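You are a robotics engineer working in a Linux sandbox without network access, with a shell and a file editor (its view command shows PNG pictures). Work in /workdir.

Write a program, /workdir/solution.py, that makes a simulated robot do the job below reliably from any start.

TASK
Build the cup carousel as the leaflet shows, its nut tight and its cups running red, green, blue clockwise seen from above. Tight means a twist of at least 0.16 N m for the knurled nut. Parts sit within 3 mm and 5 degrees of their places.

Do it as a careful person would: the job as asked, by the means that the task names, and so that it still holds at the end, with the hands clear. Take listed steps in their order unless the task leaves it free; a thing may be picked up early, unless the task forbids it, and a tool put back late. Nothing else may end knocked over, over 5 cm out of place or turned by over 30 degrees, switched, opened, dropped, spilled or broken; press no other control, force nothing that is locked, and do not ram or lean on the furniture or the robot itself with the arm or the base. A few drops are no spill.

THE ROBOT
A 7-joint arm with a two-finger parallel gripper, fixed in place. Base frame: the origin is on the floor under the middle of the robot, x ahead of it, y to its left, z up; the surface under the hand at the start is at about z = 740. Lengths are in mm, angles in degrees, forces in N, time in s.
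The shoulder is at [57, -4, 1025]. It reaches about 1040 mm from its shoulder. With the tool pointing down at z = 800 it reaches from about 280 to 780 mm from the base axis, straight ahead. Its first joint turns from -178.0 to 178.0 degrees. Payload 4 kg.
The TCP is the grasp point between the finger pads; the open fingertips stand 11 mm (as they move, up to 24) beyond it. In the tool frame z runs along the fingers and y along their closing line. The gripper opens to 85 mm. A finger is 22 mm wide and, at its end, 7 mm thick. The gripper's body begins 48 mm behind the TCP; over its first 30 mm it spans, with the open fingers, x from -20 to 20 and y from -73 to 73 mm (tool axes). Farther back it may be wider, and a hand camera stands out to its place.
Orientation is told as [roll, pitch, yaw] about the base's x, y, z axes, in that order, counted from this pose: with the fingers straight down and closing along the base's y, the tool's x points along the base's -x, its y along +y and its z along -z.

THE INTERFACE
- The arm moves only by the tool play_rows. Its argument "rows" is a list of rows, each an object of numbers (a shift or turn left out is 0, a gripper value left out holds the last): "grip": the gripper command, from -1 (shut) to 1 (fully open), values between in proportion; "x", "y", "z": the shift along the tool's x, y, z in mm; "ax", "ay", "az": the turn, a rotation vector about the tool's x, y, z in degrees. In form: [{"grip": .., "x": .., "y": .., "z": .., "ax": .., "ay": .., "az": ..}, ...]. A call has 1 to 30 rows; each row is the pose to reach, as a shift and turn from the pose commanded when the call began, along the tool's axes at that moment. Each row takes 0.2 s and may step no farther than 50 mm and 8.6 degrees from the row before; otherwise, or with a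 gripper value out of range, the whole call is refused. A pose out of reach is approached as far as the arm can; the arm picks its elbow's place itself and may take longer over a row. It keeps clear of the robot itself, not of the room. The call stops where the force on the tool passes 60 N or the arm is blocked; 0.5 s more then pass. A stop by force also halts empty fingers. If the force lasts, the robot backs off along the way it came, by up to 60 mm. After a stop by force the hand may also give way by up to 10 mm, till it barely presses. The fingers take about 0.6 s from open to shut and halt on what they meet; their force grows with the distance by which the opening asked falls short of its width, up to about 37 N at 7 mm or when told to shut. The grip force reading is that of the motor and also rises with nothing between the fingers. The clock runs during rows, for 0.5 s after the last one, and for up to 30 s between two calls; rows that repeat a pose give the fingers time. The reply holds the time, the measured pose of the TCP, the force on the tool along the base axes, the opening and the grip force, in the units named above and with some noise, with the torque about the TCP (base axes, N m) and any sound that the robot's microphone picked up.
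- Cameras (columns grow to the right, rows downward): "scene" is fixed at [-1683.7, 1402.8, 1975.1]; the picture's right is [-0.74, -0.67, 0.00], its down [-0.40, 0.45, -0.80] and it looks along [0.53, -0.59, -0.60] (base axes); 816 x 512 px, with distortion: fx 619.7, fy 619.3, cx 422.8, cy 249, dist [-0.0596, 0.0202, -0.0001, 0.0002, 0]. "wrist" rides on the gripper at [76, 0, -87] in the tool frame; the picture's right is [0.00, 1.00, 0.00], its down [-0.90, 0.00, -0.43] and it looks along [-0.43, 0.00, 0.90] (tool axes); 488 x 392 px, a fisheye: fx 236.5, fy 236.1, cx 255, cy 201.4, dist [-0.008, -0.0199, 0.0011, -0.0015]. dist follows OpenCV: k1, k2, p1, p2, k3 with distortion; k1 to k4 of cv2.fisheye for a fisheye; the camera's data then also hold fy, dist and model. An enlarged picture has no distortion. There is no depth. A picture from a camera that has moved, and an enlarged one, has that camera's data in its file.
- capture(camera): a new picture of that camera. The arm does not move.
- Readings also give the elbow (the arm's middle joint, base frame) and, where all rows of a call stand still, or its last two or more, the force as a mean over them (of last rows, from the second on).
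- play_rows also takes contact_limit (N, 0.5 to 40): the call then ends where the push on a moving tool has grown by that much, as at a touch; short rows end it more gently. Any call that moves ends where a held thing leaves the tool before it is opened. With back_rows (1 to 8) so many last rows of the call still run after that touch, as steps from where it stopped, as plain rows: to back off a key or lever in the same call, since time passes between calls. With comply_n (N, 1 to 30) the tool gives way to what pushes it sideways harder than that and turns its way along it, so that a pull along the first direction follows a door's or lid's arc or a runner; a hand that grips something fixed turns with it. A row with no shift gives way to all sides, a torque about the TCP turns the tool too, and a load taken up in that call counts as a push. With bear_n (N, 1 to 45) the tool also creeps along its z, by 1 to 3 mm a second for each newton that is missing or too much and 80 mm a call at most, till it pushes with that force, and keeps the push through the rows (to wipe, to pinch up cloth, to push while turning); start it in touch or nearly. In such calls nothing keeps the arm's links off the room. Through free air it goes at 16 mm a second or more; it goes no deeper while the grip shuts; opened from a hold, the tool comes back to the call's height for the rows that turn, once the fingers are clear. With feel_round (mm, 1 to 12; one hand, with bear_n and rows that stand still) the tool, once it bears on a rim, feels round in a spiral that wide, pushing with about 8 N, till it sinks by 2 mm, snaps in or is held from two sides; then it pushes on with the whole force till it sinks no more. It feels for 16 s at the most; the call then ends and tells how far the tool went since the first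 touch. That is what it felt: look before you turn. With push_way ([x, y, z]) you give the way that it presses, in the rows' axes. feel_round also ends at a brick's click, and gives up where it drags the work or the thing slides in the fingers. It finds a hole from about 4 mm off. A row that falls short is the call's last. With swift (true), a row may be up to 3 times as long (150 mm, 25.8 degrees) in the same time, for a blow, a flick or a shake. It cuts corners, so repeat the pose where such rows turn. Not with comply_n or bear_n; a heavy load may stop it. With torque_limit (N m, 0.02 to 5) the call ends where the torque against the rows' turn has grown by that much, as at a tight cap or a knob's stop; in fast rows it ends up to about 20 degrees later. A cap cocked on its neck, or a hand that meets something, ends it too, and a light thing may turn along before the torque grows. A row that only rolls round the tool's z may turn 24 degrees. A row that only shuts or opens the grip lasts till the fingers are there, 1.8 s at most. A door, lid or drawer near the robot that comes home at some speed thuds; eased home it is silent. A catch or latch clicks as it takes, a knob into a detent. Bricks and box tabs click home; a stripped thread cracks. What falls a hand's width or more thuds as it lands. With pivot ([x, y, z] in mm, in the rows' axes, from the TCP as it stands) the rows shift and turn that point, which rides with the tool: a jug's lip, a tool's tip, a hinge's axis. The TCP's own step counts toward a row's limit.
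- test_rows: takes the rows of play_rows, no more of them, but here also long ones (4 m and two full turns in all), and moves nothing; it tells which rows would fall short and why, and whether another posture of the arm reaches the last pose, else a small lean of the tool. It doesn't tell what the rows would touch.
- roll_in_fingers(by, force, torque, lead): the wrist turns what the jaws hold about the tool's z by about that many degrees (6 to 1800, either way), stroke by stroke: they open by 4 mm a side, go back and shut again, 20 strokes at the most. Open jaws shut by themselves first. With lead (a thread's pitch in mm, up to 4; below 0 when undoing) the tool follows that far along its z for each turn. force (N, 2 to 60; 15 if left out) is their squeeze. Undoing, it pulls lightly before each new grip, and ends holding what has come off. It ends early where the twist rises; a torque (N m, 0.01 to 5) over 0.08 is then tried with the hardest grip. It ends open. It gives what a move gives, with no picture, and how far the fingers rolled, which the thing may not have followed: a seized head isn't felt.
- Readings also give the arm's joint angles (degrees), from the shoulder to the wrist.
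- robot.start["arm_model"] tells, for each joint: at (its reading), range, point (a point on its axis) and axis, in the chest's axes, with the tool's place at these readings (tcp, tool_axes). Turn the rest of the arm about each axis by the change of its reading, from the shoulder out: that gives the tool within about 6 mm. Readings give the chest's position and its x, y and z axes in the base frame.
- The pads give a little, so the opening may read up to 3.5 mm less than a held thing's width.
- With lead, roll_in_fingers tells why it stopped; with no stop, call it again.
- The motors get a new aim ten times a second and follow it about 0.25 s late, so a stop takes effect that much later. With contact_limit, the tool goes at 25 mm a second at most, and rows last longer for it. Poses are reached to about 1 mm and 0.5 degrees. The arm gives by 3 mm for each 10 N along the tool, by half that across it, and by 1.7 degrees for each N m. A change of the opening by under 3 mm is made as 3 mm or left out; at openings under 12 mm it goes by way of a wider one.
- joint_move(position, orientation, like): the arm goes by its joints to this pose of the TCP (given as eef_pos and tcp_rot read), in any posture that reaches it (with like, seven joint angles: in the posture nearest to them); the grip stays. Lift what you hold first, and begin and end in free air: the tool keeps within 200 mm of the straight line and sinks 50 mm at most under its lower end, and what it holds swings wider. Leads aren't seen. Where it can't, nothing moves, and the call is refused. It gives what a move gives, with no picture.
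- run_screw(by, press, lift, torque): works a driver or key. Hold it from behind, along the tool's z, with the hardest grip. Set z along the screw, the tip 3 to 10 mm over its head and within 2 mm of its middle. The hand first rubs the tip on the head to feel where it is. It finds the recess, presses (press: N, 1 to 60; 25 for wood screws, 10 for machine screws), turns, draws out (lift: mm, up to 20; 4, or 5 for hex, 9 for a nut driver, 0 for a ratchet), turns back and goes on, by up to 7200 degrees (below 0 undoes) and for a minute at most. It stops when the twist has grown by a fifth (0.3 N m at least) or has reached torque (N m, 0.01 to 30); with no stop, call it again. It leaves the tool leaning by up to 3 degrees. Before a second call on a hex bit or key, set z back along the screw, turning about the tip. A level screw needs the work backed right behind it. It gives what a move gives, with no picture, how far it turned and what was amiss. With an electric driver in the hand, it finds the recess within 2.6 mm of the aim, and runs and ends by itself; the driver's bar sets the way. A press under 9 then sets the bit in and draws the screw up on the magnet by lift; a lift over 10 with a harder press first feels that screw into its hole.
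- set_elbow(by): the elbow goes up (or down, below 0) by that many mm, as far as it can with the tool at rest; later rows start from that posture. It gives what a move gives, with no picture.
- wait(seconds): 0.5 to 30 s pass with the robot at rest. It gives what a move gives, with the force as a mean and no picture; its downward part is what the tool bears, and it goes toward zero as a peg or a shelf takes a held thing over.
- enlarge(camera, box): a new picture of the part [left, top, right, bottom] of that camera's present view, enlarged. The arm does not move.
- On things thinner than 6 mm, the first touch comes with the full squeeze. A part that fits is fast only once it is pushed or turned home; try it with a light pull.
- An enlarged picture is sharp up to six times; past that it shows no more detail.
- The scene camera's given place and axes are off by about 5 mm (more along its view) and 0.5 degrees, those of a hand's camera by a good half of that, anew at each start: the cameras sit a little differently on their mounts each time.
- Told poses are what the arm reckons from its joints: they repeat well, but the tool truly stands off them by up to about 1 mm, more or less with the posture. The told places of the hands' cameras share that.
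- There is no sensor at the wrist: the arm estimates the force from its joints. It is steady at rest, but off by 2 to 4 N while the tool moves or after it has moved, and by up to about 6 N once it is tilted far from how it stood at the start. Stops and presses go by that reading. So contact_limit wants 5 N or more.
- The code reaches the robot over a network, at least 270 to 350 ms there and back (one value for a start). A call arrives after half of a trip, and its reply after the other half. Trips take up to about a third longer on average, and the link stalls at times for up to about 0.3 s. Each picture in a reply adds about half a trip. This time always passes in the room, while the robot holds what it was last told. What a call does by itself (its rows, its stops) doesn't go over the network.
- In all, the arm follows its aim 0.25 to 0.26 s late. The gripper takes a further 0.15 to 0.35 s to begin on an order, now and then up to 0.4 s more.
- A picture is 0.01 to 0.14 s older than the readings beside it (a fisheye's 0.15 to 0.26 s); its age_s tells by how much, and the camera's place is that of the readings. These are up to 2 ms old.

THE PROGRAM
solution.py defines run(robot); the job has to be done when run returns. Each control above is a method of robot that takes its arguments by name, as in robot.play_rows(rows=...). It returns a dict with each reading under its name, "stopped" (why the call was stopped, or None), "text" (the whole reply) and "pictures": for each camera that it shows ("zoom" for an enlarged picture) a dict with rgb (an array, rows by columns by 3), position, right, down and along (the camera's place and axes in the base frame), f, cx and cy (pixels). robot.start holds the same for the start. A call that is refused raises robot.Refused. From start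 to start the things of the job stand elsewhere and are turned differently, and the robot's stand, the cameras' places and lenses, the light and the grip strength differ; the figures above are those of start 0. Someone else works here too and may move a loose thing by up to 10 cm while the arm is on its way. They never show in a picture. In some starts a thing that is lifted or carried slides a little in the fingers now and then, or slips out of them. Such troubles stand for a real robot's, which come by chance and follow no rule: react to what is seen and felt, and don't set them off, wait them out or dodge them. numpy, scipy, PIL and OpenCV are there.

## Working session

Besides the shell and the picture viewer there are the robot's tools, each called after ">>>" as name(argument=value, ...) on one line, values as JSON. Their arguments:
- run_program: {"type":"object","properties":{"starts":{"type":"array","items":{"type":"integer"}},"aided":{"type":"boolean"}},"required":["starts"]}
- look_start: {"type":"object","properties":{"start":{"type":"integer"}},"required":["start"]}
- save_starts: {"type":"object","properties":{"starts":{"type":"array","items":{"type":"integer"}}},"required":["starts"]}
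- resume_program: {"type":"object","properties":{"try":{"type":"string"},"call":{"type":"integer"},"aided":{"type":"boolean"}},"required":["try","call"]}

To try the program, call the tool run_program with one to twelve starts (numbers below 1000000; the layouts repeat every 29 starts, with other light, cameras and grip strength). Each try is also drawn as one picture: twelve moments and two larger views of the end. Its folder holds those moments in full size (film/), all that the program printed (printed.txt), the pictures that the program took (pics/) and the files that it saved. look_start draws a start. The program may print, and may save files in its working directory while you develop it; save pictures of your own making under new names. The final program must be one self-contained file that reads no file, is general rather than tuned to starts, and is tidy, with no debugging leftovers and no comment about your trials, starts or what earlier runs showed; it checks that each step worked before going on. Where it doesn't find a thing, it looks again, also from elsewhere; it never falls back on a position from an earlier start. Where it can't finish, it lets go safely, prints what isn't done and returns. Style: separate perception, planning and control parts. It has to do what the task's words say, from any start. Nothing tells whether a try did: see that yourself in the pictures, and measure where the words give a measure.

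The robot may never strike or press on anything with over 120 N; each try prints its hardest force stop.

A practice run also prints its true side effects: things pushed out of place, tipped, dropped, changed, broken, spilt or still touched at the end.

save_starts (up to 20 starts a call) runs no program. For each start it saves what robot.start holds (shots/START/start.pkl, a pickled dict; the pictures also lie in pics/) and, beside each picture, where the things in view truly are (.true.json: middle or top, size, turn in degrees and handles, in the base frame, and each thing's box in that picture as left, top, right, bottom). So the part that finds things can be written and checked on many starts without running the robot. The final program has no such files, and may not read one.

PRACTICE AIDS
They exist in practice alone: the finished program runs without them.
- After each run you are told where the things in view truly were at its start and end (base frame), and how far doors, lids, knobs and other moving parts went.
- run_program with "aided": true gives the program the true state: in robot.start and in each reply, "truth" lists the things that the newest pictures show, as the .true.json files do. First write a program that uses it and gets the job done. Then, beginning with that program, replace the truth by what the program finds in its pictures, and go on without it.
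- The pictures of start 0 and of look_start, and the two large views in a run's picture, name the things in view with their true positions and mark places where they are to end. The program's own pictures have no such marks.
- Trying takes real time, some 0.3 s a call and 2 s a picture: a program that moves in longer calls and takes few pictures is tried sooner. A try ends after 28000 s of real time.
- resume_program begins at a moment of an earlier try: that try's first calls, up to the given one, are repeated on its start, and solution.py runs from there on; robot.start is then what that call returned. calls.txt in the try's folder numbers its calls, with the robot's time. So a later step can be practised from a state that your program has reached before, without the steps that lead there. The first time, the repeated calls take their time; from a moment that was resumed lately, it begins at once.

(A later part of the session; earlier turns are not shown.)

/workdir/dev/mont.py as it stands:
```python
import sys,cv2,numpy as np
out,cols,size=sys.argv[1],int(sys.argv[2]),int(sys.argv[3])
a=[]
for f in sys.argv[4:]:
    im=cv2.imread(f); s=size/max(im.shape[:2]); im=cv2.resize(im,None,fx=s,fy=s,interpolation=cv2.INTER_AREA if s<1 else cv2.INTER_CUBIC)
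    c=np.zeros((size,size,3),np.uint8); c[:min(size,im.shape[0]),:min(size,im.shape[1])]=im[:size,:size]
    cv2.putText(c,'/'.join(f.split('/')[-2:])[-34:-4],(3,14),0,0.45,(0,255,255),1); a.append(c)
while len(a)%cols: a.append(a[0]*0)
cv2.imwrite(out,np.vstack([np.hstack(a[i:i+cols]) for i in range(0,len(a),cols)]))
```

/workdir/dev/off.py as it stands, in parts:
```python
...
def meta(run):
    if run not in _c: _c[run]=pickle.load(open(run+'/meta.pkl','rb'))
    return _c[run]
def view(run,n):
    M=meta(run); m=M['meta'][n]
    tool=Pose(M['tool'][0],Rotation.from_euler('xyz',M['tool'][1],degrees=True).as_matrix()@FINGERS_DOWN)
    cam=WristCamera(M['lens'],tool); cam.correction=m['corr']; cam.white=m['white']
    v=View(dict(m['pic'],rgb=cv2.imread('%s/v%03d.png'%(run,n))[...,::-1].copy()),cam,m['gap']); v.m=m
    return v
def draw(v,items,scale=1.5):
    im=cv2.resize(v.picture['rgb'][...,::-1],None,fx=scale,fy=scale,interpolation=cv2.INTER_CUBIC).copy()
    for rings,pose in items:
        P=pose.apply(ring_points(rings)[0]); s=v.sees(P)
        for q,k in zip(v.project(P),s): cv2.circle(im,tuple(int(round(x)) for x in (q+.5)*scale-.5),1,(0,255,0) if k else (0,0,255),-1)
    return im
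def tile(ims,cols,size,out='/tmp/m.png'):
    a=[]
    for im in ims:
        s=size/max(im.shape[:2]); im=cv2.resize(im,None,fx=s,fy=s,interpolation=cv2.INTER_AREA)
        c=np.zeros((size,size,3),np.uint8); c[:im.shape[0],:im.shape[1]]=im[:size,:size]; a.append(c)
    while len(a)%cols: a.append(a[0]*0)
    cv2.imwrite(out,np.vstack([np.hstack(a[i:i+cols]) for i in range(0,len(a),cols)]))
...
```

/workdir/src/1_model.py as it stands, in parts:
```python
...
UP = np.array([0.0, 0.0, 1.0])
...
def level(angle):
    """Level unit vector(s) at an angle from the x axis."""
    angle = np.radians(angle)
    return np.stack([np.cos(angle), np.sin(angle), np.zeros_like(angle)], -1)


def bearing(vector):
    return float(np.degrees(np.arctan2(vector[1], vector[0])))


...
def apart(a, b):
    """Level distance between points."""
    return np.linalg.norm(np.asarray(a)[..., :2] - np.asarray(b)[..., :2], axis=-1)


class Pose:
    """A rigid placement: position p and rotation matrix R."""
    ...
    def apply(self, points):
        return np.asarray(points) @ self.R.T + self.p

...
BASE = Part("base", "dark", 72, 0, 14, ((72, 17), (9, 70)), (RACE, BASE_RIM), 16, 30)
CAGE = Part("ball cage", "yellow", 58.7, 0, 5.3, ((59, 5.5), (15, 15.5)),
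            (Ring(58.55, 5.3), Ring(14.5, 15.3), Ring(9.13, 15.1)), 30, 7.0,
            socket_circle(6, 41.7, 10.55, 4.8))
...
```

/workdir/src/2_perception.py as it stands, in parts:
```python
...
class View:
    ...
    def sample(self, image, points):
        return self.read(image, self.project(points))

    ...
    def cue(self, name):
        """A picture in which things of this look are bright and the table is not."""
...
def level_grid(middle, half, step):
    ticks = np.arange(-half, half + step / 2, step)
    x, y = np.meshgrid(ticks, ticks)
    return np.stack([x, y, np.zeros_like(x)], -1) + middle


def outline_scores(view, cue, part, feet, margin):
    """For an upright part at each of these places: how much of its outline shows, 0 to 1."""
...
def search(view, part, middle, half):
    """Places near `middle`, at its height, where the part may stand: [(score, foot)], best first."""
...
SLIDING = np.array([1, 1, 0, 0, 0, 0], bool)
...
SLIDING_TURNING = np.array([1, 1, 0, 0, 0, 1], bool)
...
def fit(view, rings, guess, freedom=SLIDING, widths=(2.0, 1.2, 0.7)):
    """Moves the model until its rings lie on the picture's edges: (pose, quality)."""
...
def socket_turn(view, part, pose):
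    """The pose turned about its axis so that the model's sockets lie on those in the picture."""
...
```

>>> run_program(starts=[2,3,4,5,6,7,8,9,10,11], aided=true)

```text
start 2: the program ran to its end; ended at 154 s after 80 calls; force stops 0; side effects: carousel ball is still touched; picture: runs/013_start2/film.png
truly, at the start (base frame, mm): carousel base middle [646.0, -123.0, 775.0], turned -137.0 degrees; ball cage middle [854.0, -32.0, 748.0], turned -121.0 degrees; bearing ball middle [738.0, 99.0, 761.0], turned -121.0 degrees; bearing ball middle [717.0, 63.0, 761.0], turned -121.0 degrees; bearing ball middle [774.0, 77.0, 761.0], turned -121.0 degrees; bearing ball middle [753.0, 41.0, 761.0], turned -121.0 degrees; bearing ball middle [731.0, 5.0, 761.0], turned -121.0 degrees; turntable middle [391.0, -337.0, 752.0], turned -28.0 degrees; sorting cup middle [471.0, -119.0, 762.0], turned -139.0 degrees; sorting cup middle [559.0, -25.0, 762.0], turned -12.0 degrees; sorting cup middle [754.0, 205.0, 762.0], turned 117.0 degrees; knurled nut middle [678.0, -289.0, 748.0], turned 36.0 degrees
truly, at the end (base frame, mm): carousel base middle [646.0, -123.0, 775.0], turned -137.0 degrees; ball cage middle [646.0, -122.0, 768.0], turned -131.0 degrees; bearing ball middle [738.0, 99.0, 761.0], turned -121.0 degrees; bearing ball middle [717.0, 63.0, 761.0], turned -121.0 degrees; bearing ball middle [661.0, -162.0, 789.0], turned 131.0 degrees; bearing ball middle [774.0, 77.0, 761.0], turned -121.0 degrees; bearing ball middle [753.0, 41.0, 761.0], turned -121.0 degrees; bearing ball middle [618.0, -155.0, 767.0], turned -122.0 degrees; turntable middle [391.0, -337.0, 752.0], turned -28.0 degrees; sorting cup middle [471.0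, -119.0, 762.0], turned -139.0 degrees; sorting cup middle [559.0, -25.0, 762.0], turned -12.0 degrees; sorting cup middle [754.0, 205.0, 762.0], turned 117.0 degrees; knurled nut middle [678.0, -289.0, 748.0], turned 36.0 degrees; ball rest middle [735.0, 52.0, 747.0], turned -121.0 degrees; leaflet middle [809.0, -414.0, 873.0], turned -144.0 degrees
ball 2: the ball cage is not seen on the base
Stopped (stopped while holding). Not done: ball 2, ball 3, ball 4, ball 5, ball 6, the turntable, the nut, the red cup, the green cup, the blue cup, the last check.
calls 80 pics 25 clock 153.8 cpu 6

start 3: the program ran to its end; ended at 135 s after 68 calls; force stops 0; side effects: none; picture: runs/013_start3/film.png
truly, at the start (base frame, mm): carousel base middle [591.0, 356.0, 775.0], turned -140.0 degrees; ball cage middle [442.0, 624.0, 748.0], turned -36.0 degrees; bearing ball middle [304.0, 488.0, 761.0], turned -36.0 degrees; bearing ball middle [338.0, 463.0, 761.0], turned -36.0 degrees; bearing ball middle [372.0, 438.0, 761.0], turned -36.0 degrees; bearing ball middle [329.0, 522.0, 761.0], turned -36.0 degrees; bearing ball middle [363.0, 497.0, 761.0], turned -36.0 degrees; bearing ball middle [397.0, 472.0, 761.0], turned -36.0 degrees; turntable middle [885.0, 286.0, 752.0], turned 119.0 degrees; sorting cup middle [602.0, 140.0, 762.0], turned 138.0 degrees; sorting cup middle [434.0, 284.0, 762.0], turned 70.0 degrees; sorting cup middle [527.0, 480.0, 762.0], turned -107.0 degrees; knurled nut middle [573.0, 213.0, 748.0], turned 10.0 degrees; ball rest middle [350.0, 480.0, 747.0], turned -36.0 degrees
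truly, at the end (base frame, mm): carousel base middle [591.0, 356.0, 775.0], turned -140.0 degrees; ball cage middle [442.0, 624.0, 748.0], turned -36.0 degrees; bearing ball middle [304.0, 488.0, 761.0], turned -36.0 degrees; bearing ball middle [338.0, 463.0, 761.0], turned -36.0 degrees; bearing ball middle [372.0, 438.0, 761.0], turned -36.0 degrees; bearing ball middle [329.0, 522.0, 761.0], turned -36.0 degrees; bearing ball middle [363.0, 497.0, 761.0], turned -36.0 degrees; bearing ball middle [397.0, 472.0, 761.0], turned -36.0 degrees; turntable middle [885.0, 286.0, 752.0], turned 119.0 degrees; sorting cup middle [602.0, 140.0, 762.0], turned 138.0 degrees; sorting cup middle [434.0, 284.0, 762.0], turned 70.0 degrees; sorting cup middle [527.0, 480.0, 762.0], turned -107.0 degrees; knurled nut middle [573.0, 213.0, 748.0], turned 10.0 degrees; leaflet middle [686.0, 659.0, 873.0], turned -41.0 degrees; ball rest middle [350.0, 480.0, 747.0], turned -36.0 degrees
finding the parts: the base was not where it had been seen
finding the parts: the base was not where it had been seen
finding the parts: the base was not where it had been seen
finding the parts: the base was not where it had been seen
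finding the parts: the base was not where it had been seen
finding the parts: the base was not where it had been seen
Stopped (too many attempts failed). Not done: finding the parts, the ball cage, ball 1, ball 2, ball 3, ball 4, ball 5, ball 6, the turntable, the nut, the red cup, the green cup, the blue cup, the last check.
calls 68 pics 28 clock 134.9 cpu 4

start 4: the program ran to its end; ended at 691 s after 289 calls; force stops 0; side effects: none; picture: runs/013_start4/film.png
truly, at the start (base frame, mm): carousel base middle [488.0, 556.0, 775.0], turned 133.0 degrees; ball cage middle [363.0, 665.0, 748.0], turned 41.0 degrees; bearing ball middle [186.0, 595.0, 761.0], turned -45.0 degrees; bearing ball middle [216.0, 565.0, 761.0], turned -45.0 degrees; bearing ball middle [245.0, 535.0, 761.0], turned -45.0 degrees; bearing ball middle [216.0, 624.0, 761.0], turned -45.0 degrees; bearing ball middle [245.0, 594.0, 761.0], turned -45.0 degrees; bearing ball middle [275.0, 565.0, 761.0], turned -45.0 degrees; turntable middle [603.0, 317.0, 752.0], turned -146.0 degrees; sorting cup middle [330.0, 441.0, 762.0], turned 121.0 degrees; sorting cup middle [466.0, 236.0, 762.0], turned -125.0 degrees; sorting cup middle [294.0, 361.0, 762.0], turned 178.0 degrees; knurled nut middle [570.0, 470.0, 748.0], turned -138.0 degrees; ball rest middle [231.0, 580.0, 747.0], turned -45.0 degrees; white plug middle [87.0, 710.0, 747.0], turned -45.0 degrees; blue plug middle [53.0, 746.0, 747.0], turned -45.0 degrees
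truly, at the end (base frame, mm): carousel base middle [488.0, 556.0, 775.0], turned 133.0 degrees; turntable middle [489.0, 556.0, 789.0], turned -127.0 degrees; sorting cup middle [540.0, 579.0, 803.0], turned 155.0 degrees; sorting cup middle [482.0, 501.0, 803.0], turned -61.0 degrees; sorting cup middle [443.0, 590.0, 803.0], turned -92.0 degrees; knurled nut middle [488.0, 556.0, 810.0], turned 82.0 degrees; leaflet middle [717.0, 649.0, 873.0], turned -55.0 degrees; ball rest middle [231.0, 580.0, 747.0], turned -45.0 degrees
The carousel is built.
calls 289 pics 78 clock 691.2 cpu 11

start 5: the program ran to its end; ended at 138 s after 68 calls; force stops 0; side effects: none; picture: runs/013_start5/film.png
truly, at the start (base frame, mm): carousel base middle [598.0, 437.0, 775.0], turned -45.0 degrees; ball cage middle [530.0, 612.0, 748.0], turned 133.0 degrees; bearing ball middle [327.0, 520.0, 761.0], turned -33.0 degrees; bearing ball middle [362.0, 497.0, 761.0], turned -33.0 degrees; bearing ball middle [397.0, 474.0, 761.0], turned -33.0 degrees; bearing ball middle [350.0, 555.0, 761.0], turned -33.0 degrees; bearing ball middle [385.0, 532.0, 761.0], turned -33.0 degrees; bearing ball middle [420.0, 509.0, 761.0], turned -33.0 degrees; turntable middle [795.0, 282.0, 752.0], turned -24.0 degrees; sorting cup middle [641.0, 109.0, 762.0], turned -40.0 degrees; sorting cup middle [536.0, 255.0, 762.0], turned -44.0 degrees; sorting cup middle [347.0, 668.0, 762.0], turned 108.0 degrees; knurled nut middle [494.0, 303.0, 748.0], turned -43.0 degrees; ball rest middle [373.0, 514.0, 747.0], turned -33.0 degrees; white plug middle [229.0, 639.0, 747.0], turned -45.0 degrees; blue plug middle [195.0, 676.0, 747.0], turned -45.0 degrees
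truly, at the end (base frame, mm): carousel base middle [598.0, 437.0, 775.0], turned -45.0 degrees; ball cage middle [530.0, 612.0, 748.0], turned 133.0 degrees; bearing ball middle [327.0, 520.0, 761.0], turned -33.0 degrees; bearing ball middle [362.0, 497.0, 761.0], turned -33.0 degrees; bearing ball middle [397.0, 474.0, 761.0], turned -33.0 degrees; bearing ball middle [350.0, 555.0, 761.0], turned -33.0 degrees; bearing ball middle [385.0, 532.0, 761.0], turned -33.0 degrees; bearing ball middle [420.0, 509.0, 761.0], turned -33.0 degrees; turntable middle [795.0, 282.0, 752.0], turned -24.0 degrees; sorting cup middle [641.0, 109.0, 762.0], turned -40.0 degrees; sorting cup middle [536.0, 255.0, 762.0], turned -44.0 degrees; sorting cup middle [347.0, 668.0, 762.0], turned 108.0 degrees; knurled nut middle [494.0, 303.0, 748.0], turned -43.0 degrees; ball rest middle [373.0, 514.0, 747.0], turned -33.0 degrees; leaflet middle [846.0, 601.0, 873.0], turned -50.0 degrees
finding the parts: the base was not where it had been seen
finding the parts: the base was not where it had been seen
finding the parts: the base was not where it had been seen
finding the parts: the base was not where it had been seen
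finding the parts: the base was not where it had been seen
finding the parts: the base was not where it had been seen
Stopped (too many attempts failed). Not done: finding the parts, the ball cage, ball 1, ball 2, ball 3, ball 4, ball 5, ball 6, the turntable, the nut, the red cup, the green cup, the blue cup, the last check.
calls 68 pics 28 clock 138.2 cpu 4

start 6: the program ran to its end; ended at 140 s after 68 calls; force stops 0; side effects: none; picture: runs/013_start6/film.png
truly, at the start (base frame, mm): carousel base middle [560.0, 400.0, 775.0], turned 140.0 degrees; ball cage middle [417.0, 549.0, 748.0], turned 133.0 degrees; bearing ball middle [252.0, 342.0, 761.0], turned -35.0 degrees; bearing ball middle [286.0, 317.0, 761.0], turned -35.0 degrees; bearing ball middle [320.0, 293.0, 761.0], turned -35.0 degrees; bearing ball middle [276.0, 376.0, 761.0], turned -35.0 degrees; bearing ball middle [310.0, 352.0, 761.0], turned -35.0 degrees; bearing ball middle [344.0, 327.0, 761.0], turned -35.0 degrees; turntable middle [652.0, 208.0, 752.0], turned -56.0 degrees; sorting cup middle [486.0, 137.0, 762.0], turned 4.0 degrees; sorting cup middle [845.0, 91.0, 762.0], turned -125.0 degrees; sorting cup middle [310.0, 511.0, 762.0], turned -115.0 degrees; knurled nut middle [574.0, 61.0, 748.0], turned 51.0 degrees; ball rest middle [298.0, 335.0, 747.0], turned -35.0 degrees; white plug middle [158.0, 568.0, 747.0], turned -45.0 degrees; blue plug middle [124.0, 605.0, 747.0], turned -45.0 degrees
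truly, at the end (base frame, mm): carousel base middle [560.0, 400.0, 775.0], turned 140.0 degrees; ball cage middle [417.0, 549.0, 748.0], turned 133.0 degrees; bearing ball middle [252.0, 342.0, 761.0], turned -35.0 degrees; bearing ball middle [286.0, 317.0, 761.0], turned -35.0 degrees; bearing ball middle [320.0, 293.0, 761.0], turned -35.0 degrees; bearing ball middle [276.0, 376.0, 761.0], turned -35.0 degrees; bearing ball middle [310.0, 352.0, 761.0], turned -35.0 degrees; bearing ball middle [344.0, 327.0, 761.0], turned -35.0 degrees; turntable middle [652.0, 208.0, 752.0], turned -56.0 degrees; sorting cup middle [486.0, 137.0, 762.0], turned 4.0 degrees; sorting cup middle [845.0, 91.0, 762.0], turned -125.0 degrees; sorting cup middle [310.0, 511.0, 762.0], turned -115.0 degrees; knurled nut middle [574.0, 61.0, 748.0], turned 51.0 degrees; leaflet middle [726.0, 564.0, 873.0], turned -36.0 degrees; ball rest middle [298.0, 335.0, 747.0], turned -35.0 degrees
finding the parts: the base was not where it had been seen
finding the parts: the base was not where it had been seen
finding the parts: the base was not where it had been seen
finding the parts: the base was not where it had been seen
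finding the parts: the base was not where it had been seen
finding the parts: the base was not where it had been seen
Stopped (too many attempts failed). Not done: finding the parts, the ball cage, ball 1, ball 2, ball 3, ball 4, ball 5, ball 6, the turntable, the nut, the red cup, the green cup, the blue cup, the last check.
calls 68 pics 28 clock 139.6 cpu 4

start 7: the program ran to its end; ended at 134 s after 68 calls; force stops 0; side effects: none; picture: runs/013_start7/film.png
truly, at the start (base frame, mm): carousel base middle [529.0, 318.0, 775.0], turned -43.0 degrees; ball cage middle [553.0, 608.0, 748.0], turned -156.0 degrees; bearing ball middle [381.0, 549.0, 761.0], turned -50.0 degrees; bearing ball middle [408.0, 517.0, 761.0], turned -50.0 degrees; bearing ball middle [436.0, 485.0, 761.0], turned -50.0 degrees; bearing ball middle [413.0, 577.0, 761.0], turned -50.0 degrees; bearing ball middle [440.0, 545.0, 761.0], turned -50.0 degrees; bearing ball middle [468.0, 513.0, 761.0], turned -50.0 degrees; turntable middle [796.0, 339.0, 752.0], turned -25.0 degrees; sorting cup middle [636.0, 426.0, 762.0], turned 49.0 degrees; sorting cup middle [758.0, 155.0, 762.0], turned -34.0 degrees; sorting cup middle [328.0, 488.0, 762.0], turned -166.0 degrees; knurled nut middle [661.0, 151.0, 748.0], turned 132.0 degrees; white plug middle [229.0, 710.0, 747.0], turned -45.0 degrees; blue plug middle [195.0, 746.0, 747.0], turned -45.0 degrees; ball rest middle [424.0, 531.0, 747.0], turned -50.0 degrees
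truly, at the end (base frame, mm): carousel base middle [529.0, 318.0, 775.0], turned -43.0 degrees; ball cage middle [553.0, 608.0, 748.0], turned -156.0 degrees; bearing ball middle [381.0, 549.0, 761.0], turned -50.0 degrees; bearing ball middle [408.0, 517.0, 761.0], turned -50.0 degrees; bearing ball middle [436.0, 485.0, 761.0], turned -50.0 degrees; bearing ball middle [413.0, 577.0, 761.0], turned -50.0 degrees; bearing ball middle [440.0, 545.0, 761.0], turned -50.0 degrees; bearing ball middle [468.0, 513.0, 761.0], turned -50.0 degrees; turntable middle [796.0, 339.0, 752.0], turned -25.0 degrees; sorting cup middle [636.0, 426.0, 762.0], turned 49.0 degrees; sorting cup middle [758.0, 155.0, 762.0], turned -34.0 degrees; sorting cup middle [328.0, 488.0, 762.0], turned -166.0 degrees; knurled nut middle [661.0, 151.0, 748.0], turned 132.0 degrees; ball rest middle [424.0, 531.0, 747.0], turned -50.0 degrees
finding the parts: the base was not where it had been seen
finding the parts: the base was not where it had been seen
finding the parts: the base was not where it had been seen
finding the parts: the base was not where it had been seen
finding the parts: the base was not where it had been seen
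finding the parts: the base was not where it had been seen
Stopped (too many attempts failed). Not done: finding the parts, the ball cage, ball 1, ball 2, ball 3, ball 4, ball 5, ball 6, the turntable, the nut, the red cup, the green cup, the blue cup, the last check.
calls 68 pics 28 clock 134.2 cpu 5

start 8: the program ran to its end; ended at 78 s after 37 calls; force stops 0; side effects: carousel cage is still touched; picture: runs/013_start8/film.png
truly, at the start (base frame, mm): carousel base middle [526.0, 253.0, 775.0], turned -92.0 degrees; ball cage middle [726.0, 451.0, 748.0], turned -144.0 degrees; bearing ball middle [534.0, 498.0, 761.0], turned -112.0 degrees; bearing ball middle [518.0, 459.0, 761.0], turned -112.0 degrees; bearing ball middle [503.0, 420.0, 761.0], turned -112.0 degrees; bearing ball middle [573.0, 483.0, 761.0], turned -112.0 degrees; bearing ball middle [557.0, 443.0, 761.0], turned -112.0 degrees; bearing ball middle [542.0, 404.0, 761.0], turned -112.0 degrees; turntable middle [640.0, 35.0, 752.0], turned -89.0 degrees; sorting cup middle [709.0, -135.0, 762.0], turned 95.0 degrees; sorting cup middle [562.0, -96.0, 762.0], turned 154.0 degrees; sorting cup middle [775.0, 637.0, 762.0], turned -152.0 degrees; knurled nut middle [510.0, 87.0, 748.0], turned -167.0 degrees; ball rest middle [538.0, 451.0, 747.0], turned -112.0 degrees
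truly, at the end (base frame, mm): carousel base middle [526.0, 253.0, 775.0], turned -92.0 degrees; ball cage middle [527.0, 254.0, 800.0], turned 165.0 degrees; bearing ball middle [534.0, 498.0, 761.0], turned -112.0 degrees; bearing ball middle [518.0, 459.0, 761.0], turned -112.0 degrees; bearing ball middle [503.0, 420.0, 761.0], turned -112.0 degrees; bearing ball middle [573.0, 483.0, 761.0], turned -112.0 degrees; bearing ball middle [557.0, 443.0, 761.0], turned -112.0 degrees; bearing ball middle [542.0, 404.0, 761.0], turned -112.0 degrees; turntable middle [640.0, 35.0, 752.0], turned -89.0 degrees; sorting cup middle [709.0, -135.0, 762.0], turned 95.0 degrees; sorting cup middle [562.0, -96.0, 762.0], turned 154.0 degrees; sorting cup middle [775.0, 637.0, 762.0], turned -152.0 degrees; knurled nut middle [510.0, 87.0, 748.0], turned -167.0 degrees; ball rest middle [538.0, 451.0, 747.0], turned -112.0 degrees; leaflet middle [935.0, 375.0, 873.0], turned -87.0 degrees; white plug middle [564.0, 690.0, 747.0], turned -90.0 degrees
the ball cage: the ball cage stuck 31 mm above its seat
Stopped (stopped while holding). Not done: the ball cage, ball 1, ball 2, ball 3, ball 4, ball 5, ball 6, the turntable, the nut, the red cup, the green cup, the blue cup, the last check.
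calls 37 pics 14 clock 77.5 cpu 4

start 9: the program ran to its end; ended at 713 s after 295 calls; force stops 0; side effects: none; picture: runs/013_start9/film.png
truly, at the start (base frame, mm): carousel base middle [570.0, 393.0, 775.0], turned -46.0 degrees; ball cage middle [466.0, 541.0, 748.0], turned 79.0 degrees; bearing ball middle [272.0, 420.0, 761.0], turned -51.0 degrees; bearing ball middle [299.0, 388.0, 761.0], turned -51.0 degrees; bearing ball middle [326.0, 355.0, 761.0], turned -51.0 degrees; bearing ball middle [305.0, 447.0, 761.0], turned -51.0 degrees; bearing ball middle [331.0, 414.0, 761.0], turned -51.0 degrees; bearing ball middle [358.0, 382.0, 761.0], turned -51.0 degrees; turntable middle [704.0, 241.0, 752.0], turned -44.0 degrees; sorting cup middle [591.0, 162.0, 762.0], turned -48.0 degrees; sorting cup middle [480.0, 182.0, 762.0], turned -33.0 degrees; sorting cup middle [495.0, 285.0, 762.0], turned -12.0 degrees; knurled nut middle [660.0, 67.0, 748.0], turned 134.0 degrees; ball rest middle [315.0, 401.0, 747.0], turned -51.0 degrees; white plug middle [193.0, 604.0, 747.0], turned -45.0 degrees; blue plug middle [159.0, 640.0, 747.0], turned -45.0 degrees
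truly, at the end (base frame, mm): carousel base middle [570.0, 393.0, 775.0], turned -46.0 degrees; ball cage middle [570.0, 394.0, 768.0], turned 64.0 degrees; turntable middle [570.0, 393.0, 789.0], turned -28.0 degrees; sorting cup middle [627.0, 396.0, 803.0], turned 10.0 degrees; sorting cup middle [544.0, 344.0, 803.0], turned -67.0 degrees; sorting cup middle [540.0, 441.0, 803.0], turned -2.0 degrees; knurled nut middle [570.0, 393.0, 810.0], turned -133.0 degrees; leaflet middle [725.0, 647.0, 873.0], turned -44.0 degrees; ball rest middle [314.0, 404.0, 747.0], turned -50.0 degrees
The carousel is built.
calls 295 pics 78 clock 713.2 cpu 12

start 10: the program ran to its end; ended at 717 s after 302 calls; force stops 0; side effects: none; picture: runs/013_start10/film.png
truly, at the start (base frame, mm): carousel base middle [548.0, 411.0, 775.0], turned 43.0 degrees; ball cage middle [427.0, 682.0, 748.0], turned 82.0 degrees; bearing ball middle [308.0, 557.0, 761.0], turned -40.0 degrees; bearing ball middle [341.0, 530.0, 761.0], turned -40.0 degrees; bearing ball middle [373.0, 503.0, 761.0], turned -40.0 degrees; bearing ball middle [335.0, 589.0, 761.0], turned -40.0 degrees; bearing ball middle [368.0, 562.0, 761.0], turned -40.0 degrees; bearing ball middle [400.0, 535.0, 761.0], turned -40.0 degrees; turntable middle [724.0, 236.0, 752.0], turned 143.0 degrees; sorting cup middle [408.0, 345.0, 762.0], turned -19.0 degrees; sorting cup middle [518.0, 251.0, 762.0], turned -122.0 degrees; sorting cup middle [239.0, 682.0, 762.0], turned -49.0 degrees; knurled nut middle [270.0, 472.0, 748.0], turned 1.0 degrees; ball rest middle [354.0, 546.0, 747.0], turned -40.0 degrees
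truly, at the end (base frame, mm): carousel base middle [548.0, 411.0, 775.0], turned 43.0 degrees; ball cage middle [548.0, 411.0, 768.0], turned 61.0 degrees; turntable middle [547.0, 411.0, 789.0], turned 165.0 degrees; sorting cup middle [562.0, 465.0, 803.0], turned 24.0 degrees; sorting cup middle [586.0, 371.0, 803.0], turned -114.0 degrees; sorting cup middle [492.0, 397.0, 803.0], turned -83.0 degrees; knurled nut middle [547.0, 411.0, 810.0], turned -39.0 degrees; leaflet middle [800.0, 557.0, 873.0], turned -26.0 degrees; ball rest middle [354.0, 547.0, 747.0], turned -40.0 degrees
The carousel is built.
calls 302 pics 82 clock 716.4 cpu 12

start 11: the program ran to its end; ended at 121 s after 59 calls; force stops 0; side effects: carousel ball is still touched; picture: runs/013_start11/film.png
truly, at the start (base frame, mm): carousel base middle [632.0, 150.0, 775.0], turned -45.0 degrees; ball cage middle [510.0, 48.0, 748.0], turned 142.0 degrees; bearing ball middle [406.0, 240.0, 761.0], turned -39.0 degrees; bearing ball middle [439.0, 214.0, 761.0], turned -39.0 degrees; bearing ball middle [471.0, 187.0, 761.0], turned -39.0 degrees; bearing ball middle [433.0, 273.0, 761.0], turned -39.0 degrees; bearing ball middle [465.0, 246.0, 761.0], turned -39.0 degrees; bearing ball middle [498.0, 219.0, 761.0], turned -39.0 degrees; turntable middle [852.0, 1.0, 752.0], turned 71.0 degrees; sorting cup middle [680.0, 312.0, 762.0], turned 76.0 degrees; sorting cup middle [668.0, -104.0, 762.0], turned 177.0 degrees; sorting cup middle [529.0, 395.0, 762.0], turned 175.0 degrees; knurled nut middle [716.0, -171.0, 748.0], turned -46.0 degrees
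truly, at the end (base frame, mm): carousel base middle [632.0, 150.0, 775.0], turned -45.0 degrees; ball cage middle [632.0, 151.0, 768.0], turned -165.0 degrees; bearing ball middle [661.0, 123.0, 789.0], turned -69.0 degrees; turntable middle [852.0, 1.0, 752.0], turned 71.0 degrees; sorting cup middle [680.0, 312.0, 762.0], turned 76.0 degrees; sorting cup middle [668.0, -104.0, 762.0], turned 177.0 degrees; sorting cup middle [529.0, 395.0, 762.0], turned 175.0 degrees; knurled nut middle [716.0, -171.0, 748.0], turned -46.0 degrees; ball rest middle [452.0, 230.0, 747.0], turned -39.0 degrees; leaflet middle [896.0, 343.0, 873.0], turned -41.0 degrees
ball 1: the ball cage is not seen on the base
Stopped (stopped while holding). Not done: ball 1, ball 2, ball 3, ball 4, ball 5, ball 6, the turntable, the nut, the red cup, the green cup, the blue cup, the last check.
calls 59 pics 20 clock 119.8 cpu 5
```

```bash
cd /workdir; for s in 3 5 6 7; do grep -B3 '!!!!!' runs/013_start$s/log.txt | grep -v "^#" | head -3;  grep -m3 "fit r56" runs/013_start$s/log.txt; done; for s in 2 11 8; do grep -B12 '!!!!!' runs/013_start$s/log.txt | cut -c1-220;  done; python3 dev/mont.py /tmp/m.png 4 380 runs/013_start{3,5,6,7}/v012.png $(ls runs/013_start2/v*.png | tail -1) $(ls runs/013_start11/v*.png | tail -1) $(ls runs/013_start8/v*.png | tail -2)
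```

```text
    best_place ('base', [593.0, 360.0])
!!!!! finding the parts Trouble('the base was not where it had been seen')
--
    fit r56 n1 [593.15, 358.37, 743.06] lean 0.0 d=[-0.03, -0.12, 3.06] q=1.00
    fit r56 n1 [593.21, 355.79, 742.81] lean 0.0 d=[0.03, -0.44, 2.81] q=1.00
    fit r56 n1 [593.07, 358.53, 742.97] lean 0.0 d=[-1.61, 0.58, 2.97] q=1.00
    best_place ('base', [599.0, 436.0])
!!!!! finding the parts Trouble('the base was not where it had been seen')
--
    fit r56 n1 [596.41, 435.58, 742.97] lean 0.0 d=[-0.02, -0.2, 2.97] q=1.00
    fit r56 n1 [595.52, 436.67, 742.61] lean 0.0 d=[0.21, -0.24, 2.61] q=1.00
    fit r56 n1 [596.55, 435.16, 742.67] lean 0.0 d=[-0.13, 0.25, 2.67] q=1.00
    best_place ('base', [564.0, 401.0])
!!!!! finding the parts Trouble('the base was not where it had been seen')
--
    fit r56 n1 [560.6, 397.37, 744.32] lean 0.0 d=[-1.79, -0.64, 4.32] q=1.00
    fit r56 n1 [558.95, 396.96, 744.02] lean 0.0 d=[0.49, -0.49, 4.02] q=1.00
    fit r56 n1 [560.62, 397.58, 744.13] lean 0.0 d=[0.23, -0.68, 4.13] q=1.00
    best_place ('base', [529.0, 320.0])
!!!!! finding the parts Trouble('the base was not where it had been seen')
--
    fit r56 n1 [529.37, 318.46, 744.2] lean 0.0 d=[0.05, -1.35, 4.2] q=1.00
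    fit r56 n1 [528.93, 318.15, 743.31] lean 0.0 d=[-0.38, -0.53, 3.31] q=1.00
    fit r56 n1 [529.42, 318.79, 744.46] lean 0.0 d=[-0.14, -1.27, 4.46] q=1.00
#72 138.1 play {'rows': 12} [691.7, 23.4, 834.4] F [0.5, 0.0, -0.6] g 34.3 0.0 j [-12, 53, -23, 67, 15, 57, 38]  move<travel<take<mount_ball
#73 139.8 play {'rows': 4} [692.4, 23.6, 808.7] F [-0.7, 1.0, 0.0] g 34.3 0.1 j [-11, 55, -22, 68, 16, 54, 37]  move<take<mount_ball
#74 PIC [213, 181, 294, 263] look<take<mount_ball<_battempt
#75 141.7 play {'rows': 3} [692.2, 23.3, 809.1] F [-1.0, 0.9, -0.5] g 34.3 0.1 j [-12, 55, -23, 68, 16, 55, 38]  move<take<mount_ball
#76 144.1 play {'rows': 8, 'contact_limit': 7} [694.5, 26.1, 781.4] F [-0.4, -1.2, -0.1] g 34.3 0.0 j [-11, 58, -22, 68, 16, 52, 38]  lower<take<mount_ball
#77 145.6 play {'rows': {'grip': -1.0}} [694.6, 26.0, 781.7] F [-0.1, -1.2, -0.3] g 20.0 24.6 j [-11, 58, -22, 68, 16, 52, 38]  set_gap<grasp<take<mount_ball<_battempt
    plan_carry [[695, 26, 38], [717, -10, 38], [739, -47, 38], [762, -83, 8], [784, -119, 8], [731, -142, 32], [660, -161, 39]]
#78 147.5 play {'rows': 5} [694.7, 25.7, 809.6] F [0.6, -0.5, -3.6] g 20.0 24.5 j [-11, 56, -23, 67, 16, 55, 38]  move<carry<mount_ball
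#79 153.8 play {'rows': 27} [660.3, -161.5, 809.6] F [-0.1, 0.5, -0.8] g 20.0 24.5 j [-8, 51, 8, 73, -1, 51, -46]  move<carry<mount_ball
#80 PIC [148, 181, 344, 346] look<mount_ball<_battempt
    fit r59 n1 [645.95, -122.91, 760.0] lean 0.0 d=[-0.38, -0.26, 0.0] q=1.00
    fit r59 n7 [645.96, -122.84, 760.0] lean 0.0 d=[0.0, 0.08, 0.0] q=0.00
!!!!! ball 2 Trouble('the ball cage is not seen on the base')
#51 105.0 play {'rows': 10} [494.8, 220.3, 833.4] F [0.2, -0.8, 1.0] g 33.6 0.1 j [32, 34, 3, 103, 4, 36, -36]  move<travel<take<mount_ball
#52 106.7 play {'rows': 4} [494.7, 220.0, 809.3] F [-1.1, 0.0, 0.1] g 33.6 0.1 j [32, 37, 3, 104, 4, 32, -36]  move<take<mount_ball
#53 PIC [214, 181, 294, 263] look<take<mount_ball<_battempt
#54 108.7 play {'rows': 3} [494.7, 220.0, 809.4] F [-1.1, 0.1, 0.2] g 33.6 0.0 j [32, 37, 3, 104, 4, 32, -36]  move<take<mount_ball
#55 111.1 play {'rows': 8, 'contact_limit': 7} [497.9, 220.4, 781.1] F [-0.3, -0.6, -0.2] g 33.6 0.1 j [32, 40, 4, 105, 4, 28, -36]  lower<take<mount_ball
#56 113.0 play {'rows': {'grip': -1.0}} [497.8, 220.3, 781.0] F [0.1, -0.7, -0.2] g 19.9 31.0 j [32, 40, 4, 105, 4, 28, -36]  set_gap<grasp<take<mount_ball<_battempt
    plan_carry [[498, 220, 38], [521, 196, 38], [543, 171, 24], [565, 147, 32], [587, 122, 36], [623, 120, 73], [661, 122, 54]]
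#57 114.9 play {'rows': 5} [497.9, 220.3, 807.6] F [0.6, -1.6, -1.5] g 19.9 30.7 j [32, 37, 4, 104, 4, 32, -36]  move<carry<mount_ball
#58 119.8 play {'rows': 20} [661.7, 123.4, 808.6] F [-0.4, -0.4, -0.3] g 19.9 31.1 j [21, 50, 11, 74, -3, 50, -46]  move<carry<mount_ball
#59 PIC [148, 182, 344, 347] look<mount_ball<_battempt
    fit r59 n1 [632.03, 151.29, 760.0] lean 0.0 d=[0.72, 0.37, 0.0] q=1.00
    fit r59 n7 [632.03, 151.29, 760.0] lean 0.0 d=[-0.01, 0.0, 0.0] q=0.00
!!!!! ball 1 Trouble('the ball cage is not seen on the base')
#31 62.9 play {'rows': {'grip': -1.0}} [725.5, 450.4, 773.6] F [1.8, 3.2, 0.2] g 28.8 29.5 j [31, 70, -9, 42, 10, 46, -4]  set_gap<grasp<take<pick<mount_disc
    plan_carry [[726, 450, 8], [698, 402, 8], [667, 359, 8], [620, 336, 38], [573, 313, 77], [527, 291, 77], [480, 268, 80]]
#32 64.5 play {'rows': 3} [725.0, 450.2, 781.3] F [1.2, 1.5, -7.1] g 28.8 29.9 j [31, 69, -9, 42, 10, 47, -4]  move<carry<mount_disc
#33 70.7 play {'rows': 27} [478.5, 268.3, 852.9] F [-0.2, 1.4, -4.8] g 28.8 30.7 j [64, 34, 28, 108, 8, 28, -65]  move<carry<mount_disc
#34 PIC [153, 89, 358, 338] mount_disc<_battempt
    fit r59 n3 [479.38, 268.24, 817.88] lean 4.0 d=[-1.0, -0.36, -1.44] q=0.81
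    fit r59 n3 [479.38, 268.24, 817.85] lean 4.0 d=[-0.99, -0.36, 1.53] q=0.80
    fit r59 n3 [479.79, 268.24, 820.15] lean 4.7 d=[-0.59, -0.37, 6.82] q=0.69
    fit r56 n2 [526.82, 253.9, 740.0] lean 0.0 d=[-0.02, -0.04, 0.0] q=1.00
#35 73.3 play {'rows': 6} [529.1, 253.2, 852.6] F [0.9, 0.2, -5.1] g 28.8 29.8 j [51, 36, 21, 100, 4, 33, -54]  move<mount_disc
#36 74.7 play {'rows': 3} [529.1, 253.7, 848.1] F [1.5, 0.9, -4.6] g 28.8 30.0 j [51, 37, 21, 100, 4, 32, -54]  move<settle<mount_disc
#37 77.5 play {'rows': 20, 'contact_limit': 9} [528.2, 253.5, 826.2] F [-0.8, 1.1, -5.2] g 28.5 29.8 j [50, 39, 21, 102, 3, 29, -55] stopped in row 10: the force on the tool changed by as much as was ask lower<mount_disc
!!!!! the ball cage Trouble('the ball cage stuck 31 mm above its seat')
```

View /tmp/m.png

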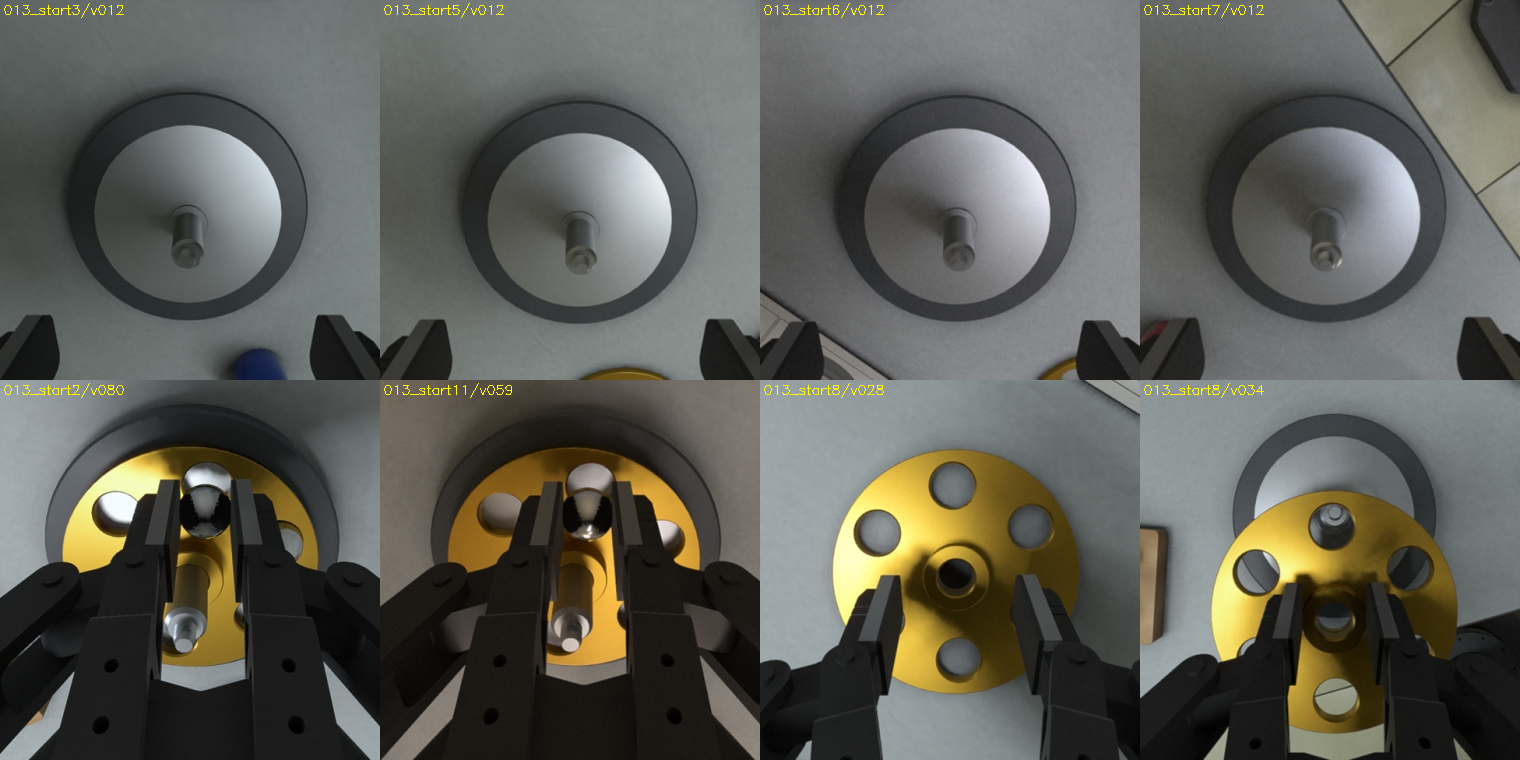

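```bash
cd /workdir && cat > /tmp/t.py <<'EOF'
import sys; sys.path.insert(0,'dev')
from off import *
ims=[]
for s in (3,5,6,7):
    run='runs/013_start%d'%s
    ks=[k for k,m in meta(run)['meta'].items() if m['who'].startswith('look<calibrate')]
    v=view(run,ks[2]); b=v.m['base']; c=v.cue('dark')
    g=level_grid(b,12,1).reshape(-1,3)
    print(s,[round(outline_scores(v,c,BASE,g,m).max(),2) for m in (1.2,2.5,4.5)], len(search(v,BASE,b,20)))
    ims.append(draw(v,[(BASE.rings,Pose(b))]))
tile(ims,4,380)
EOF
python3 /tmp/t.py; grep -n "best_place\|=====" runs/013_start10/log.txt | awk '{$1="";print}' | tr '\n' ' ' | sed 's/best_place//g; s/\.0//g' | cut -c1-2500; echo; grep -c "stopped in" runs/013_start{4,9,10}/log.txt; grep -h "stopped in" runs/013_start{4,9,10}/log.txt | cut -c1-250 | sed 's/the force on the tool changed by as much as was aske\?//'
```

```text
3 [np.float64(0.52), np.float64(0.8), np.float64(1.0)] 0
5 [np.float64(0.57), np.float64(0.9), np.float64(0.96)] 0
6 [np.float64(0.51), np.float64(0.64), np.float64(0.98)] 0
7 [np.float64(0.54), np.float64(0.71), np.float64(0.84)] 0
 finding the parts   ('base', [548, 413])   ('ball cage', [425, 684])   ('ball rest', [351, 547])   ('turntable', [723, 240])   ('nut', [269, 475])   ('red cup', [410, 350])   ('green cup', [516, 256])   ('blue cup', [238, 686])  the ball cage   ('ball cage', [426, 682])  ball 1   ('ball rest', [355, 547])   ('nut', [271, 474])   ('blue cup', [238, 683])  ball 2   ('ball rest', [355, 547])   ('nut', [271, 474])   ('blue cup', None)   ('blue cup', None)  ball 3   ('ball rest', [355, 548])   ('nut', [271, 474])   ('blue cup', None)   ('blue cup', None)  ball 4   ('ball rest', [355, 548])   ('nut', [271, 474])   ('blue cup', None)   ('blue cup', None)  ball 5   ('ball rest', [355, 548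])   ('nut', [271, 474])   ('blue cup', [238, 683])  ball 6   ('ball rest', [355, 548])   ('nut', [271, 474])   ('blue cup', None)   ('blue cup', None)  the turntable   ('turntable', [724, 236])   ('turntable', None)   ('turntable', [774, 250])   ('turntable', [773, 251])  the nut   ('nut', [270, 473])  the red cup   ('red cup', [408, 346])   ('green cup', [518, 252])  the green cup   ('green cup', [518, 252])  the blue cup   ('blue cup', [239, 683])  the last check 

runs/013_start4/log.txt:2
runs/013_start9/log.txt:2
runs/013_start10/log.txt:0
#206 382.1 play {'rows': 9, 'contact_limit': 6} [487.6, 555.1, 837.3] F [1.1, 0.6, 0.8] g 30.1 35.1 j [47, 69, -24, 29, 22, 84, 114] stopped in row 9:  lower<mount_nut<_battempt
#236 601.1 play {'rows': 8, 'contact_limit': 6} [540.9, 578.6, 827.9] F [-0.5, 0.4, 1.2] g 39.2 14.2 j [47, 63, -10, 44, 10, 59, -4] stopped in row 8:  lower<mount_cup
#211 396.8 play {'rows': 9, 'contact_limit': 6} [569.7, 393.5, 837.1] F [-0.6, -0.3, 1.9] g 28.9 23.5 j [26, 60, -31, 53, 28, 73, 106] stopped in row 8:  lower<mount_nut<_battempt
#240 623.3 play {'rows': 8, 'contact_limit': 6} [627.7, 395.5, 827.3] F [-1.9, 0.2, 1.7] g 39.2 10.5 j [32, 58, -6, 53, 6, 61, -3] stopped in row 8:  lower<mount_cup
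```

View /tmp/m.png

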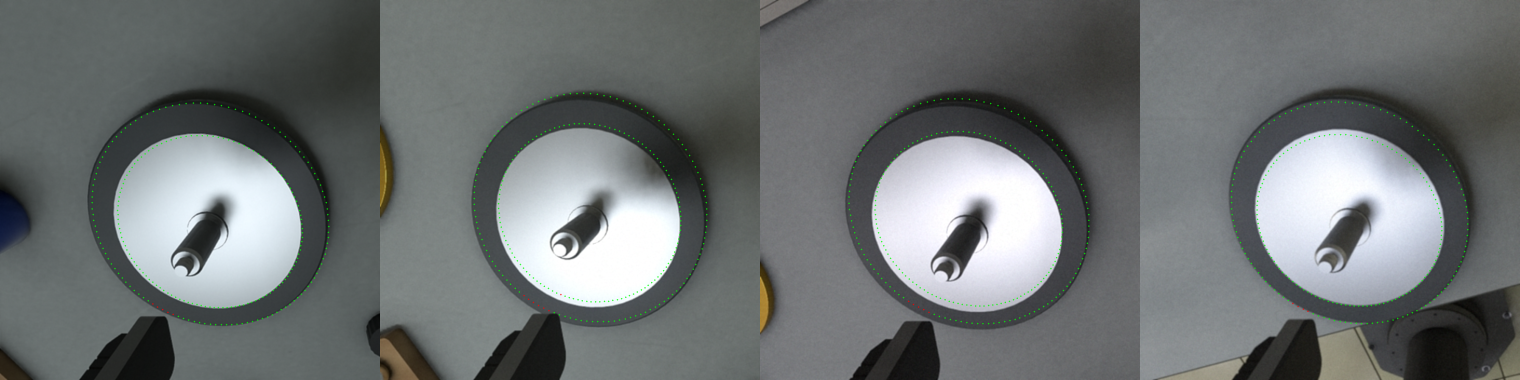

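```bash
cd /workdir && sed -n '51,60p' runs/007_start0/printed.txt | cut -c1-170; cat > /tmp/t.py <<'EOF'
import sys; sys.path.insert(0,'dev')
from off import *
R={0:[],1:[]}
for run in ('runs/012_start0','runs/012_start1','runs/013_start4','runs/013_start9','runs/013_start10','runs/013_start2','runs/013_start11'):
    for k,m in meta(run)['meta'].items():
        if not m['who'].startswith('look<look_at_carousel<mount_ball'): continue
        v=view(run,k); pose,_=fit(v,CAGE.rings[:1],Pose(m['base']+20*UP),SLIDING,(3,1.5))
        pose,q=fit(v,CAGE.rings[:1]+CAGE.sockets,socket_turn(v,CAGE,pose),SLIDING_TURNING)
        T=np.array([t['centre'] for t in m['truth'] if 'bearing' in t['name']]+[[0,0,0]])
        L=v.cue('light'); Y=v.cue('yellow')
        for h in pose.apply([(r.x,r.y,0) for r in CAGE.sockets]):
            full=int(apart(T,h).min()<5)
            sight=v.eye.p-h; lean=sight[:2]/sight[2]
            # patch of the race seen through the hole
            top=h+5*UP
            g=level_grid(top-np.r_[lean*2.5,0]*-1,7,0.5); ins=apart(g,g[14,14])<7
            I=v.sample(L,g); rough=np.abs(I-cv2.GaussianBlur(I,(0,0),3))[ins].mean()
            near=top+8.7*level(bearing(sight)+180+np.arange(-60,61,10.))
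            near2=top+8.7*level(bearing(sight)+np.arange(-60,61,10.))
            R[full].append((rough,np.median(v.sample(Y,near)),np.median(v.sample(Y,near2)),q))
for f in R: print(f,len(R[f]),'\n',np.percentile(np.array(R[f]),[0,5,50,95,100],axis=0).T.round(3).tolist())
EOF
python3 /tmp/t.py
```

```text
wait 92.0 [577.6, 318.6, 800.4] [0.2, 0.1, -135.8] F [-1.6, 2.2, -0.4] T [-0.13, 0.24, 0.01] 16.0 36.8 None
lift 95.3 [576.7, 316.8, 803.7] [0.2, -0.2, -135.4] F [-0.4, 0.5, -18.4] T [-0.18, 0.06, -0.15] 16.0 37.1 None
wait 96.7 [576.7, 316.8, 803.9] [0.2, -0.1, -135.4] F [0.1, 0.9, -19.2] T [-0.23, 0.07, -0.14] 16.0 36.6 None
move 100.0 [560.8, 309.8, 827.3] [-0.6, 0.8, -135.7] F [3.3, 0.6, -0.6] T [-0.01, 0.52, 0.1] 16.7 0.1 None
down 106.6 [559.2, 310.8, 826.0] [0.3, 0.7, -135.9] F [-3.1, -1.0, 35.6] T [-0.27, 0.49, -0.03] 7.5 36.8 None
open 109.4 [559.1, 310.5, 826.5] [0.2, 0.5, -135.9] F [0.9, 1.5, -1.7] T [-0.19, 0.25, -0.1] 42.2 0.1 None
0 122 
 [[0.014, 0.02, 0.031, 0.044, 0.05], [0.018, 0.03, 0.11, 0.168, 0.176], [-0.043, -0.023, -0.011, -0.0, 0.027], [0.622, 0.634, 0.698, 0.738, 0.759]]
1 76 
 [[0.087, 0.089, 0.115, 0.13, 0.132], [0.006, 0.01, 0.024, 0.19, 0.195], [0.048, 0.058, 0.175, 0.225, 0.236], [0.622, 0.64, 0.716, 0.759, 0.759]]
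```

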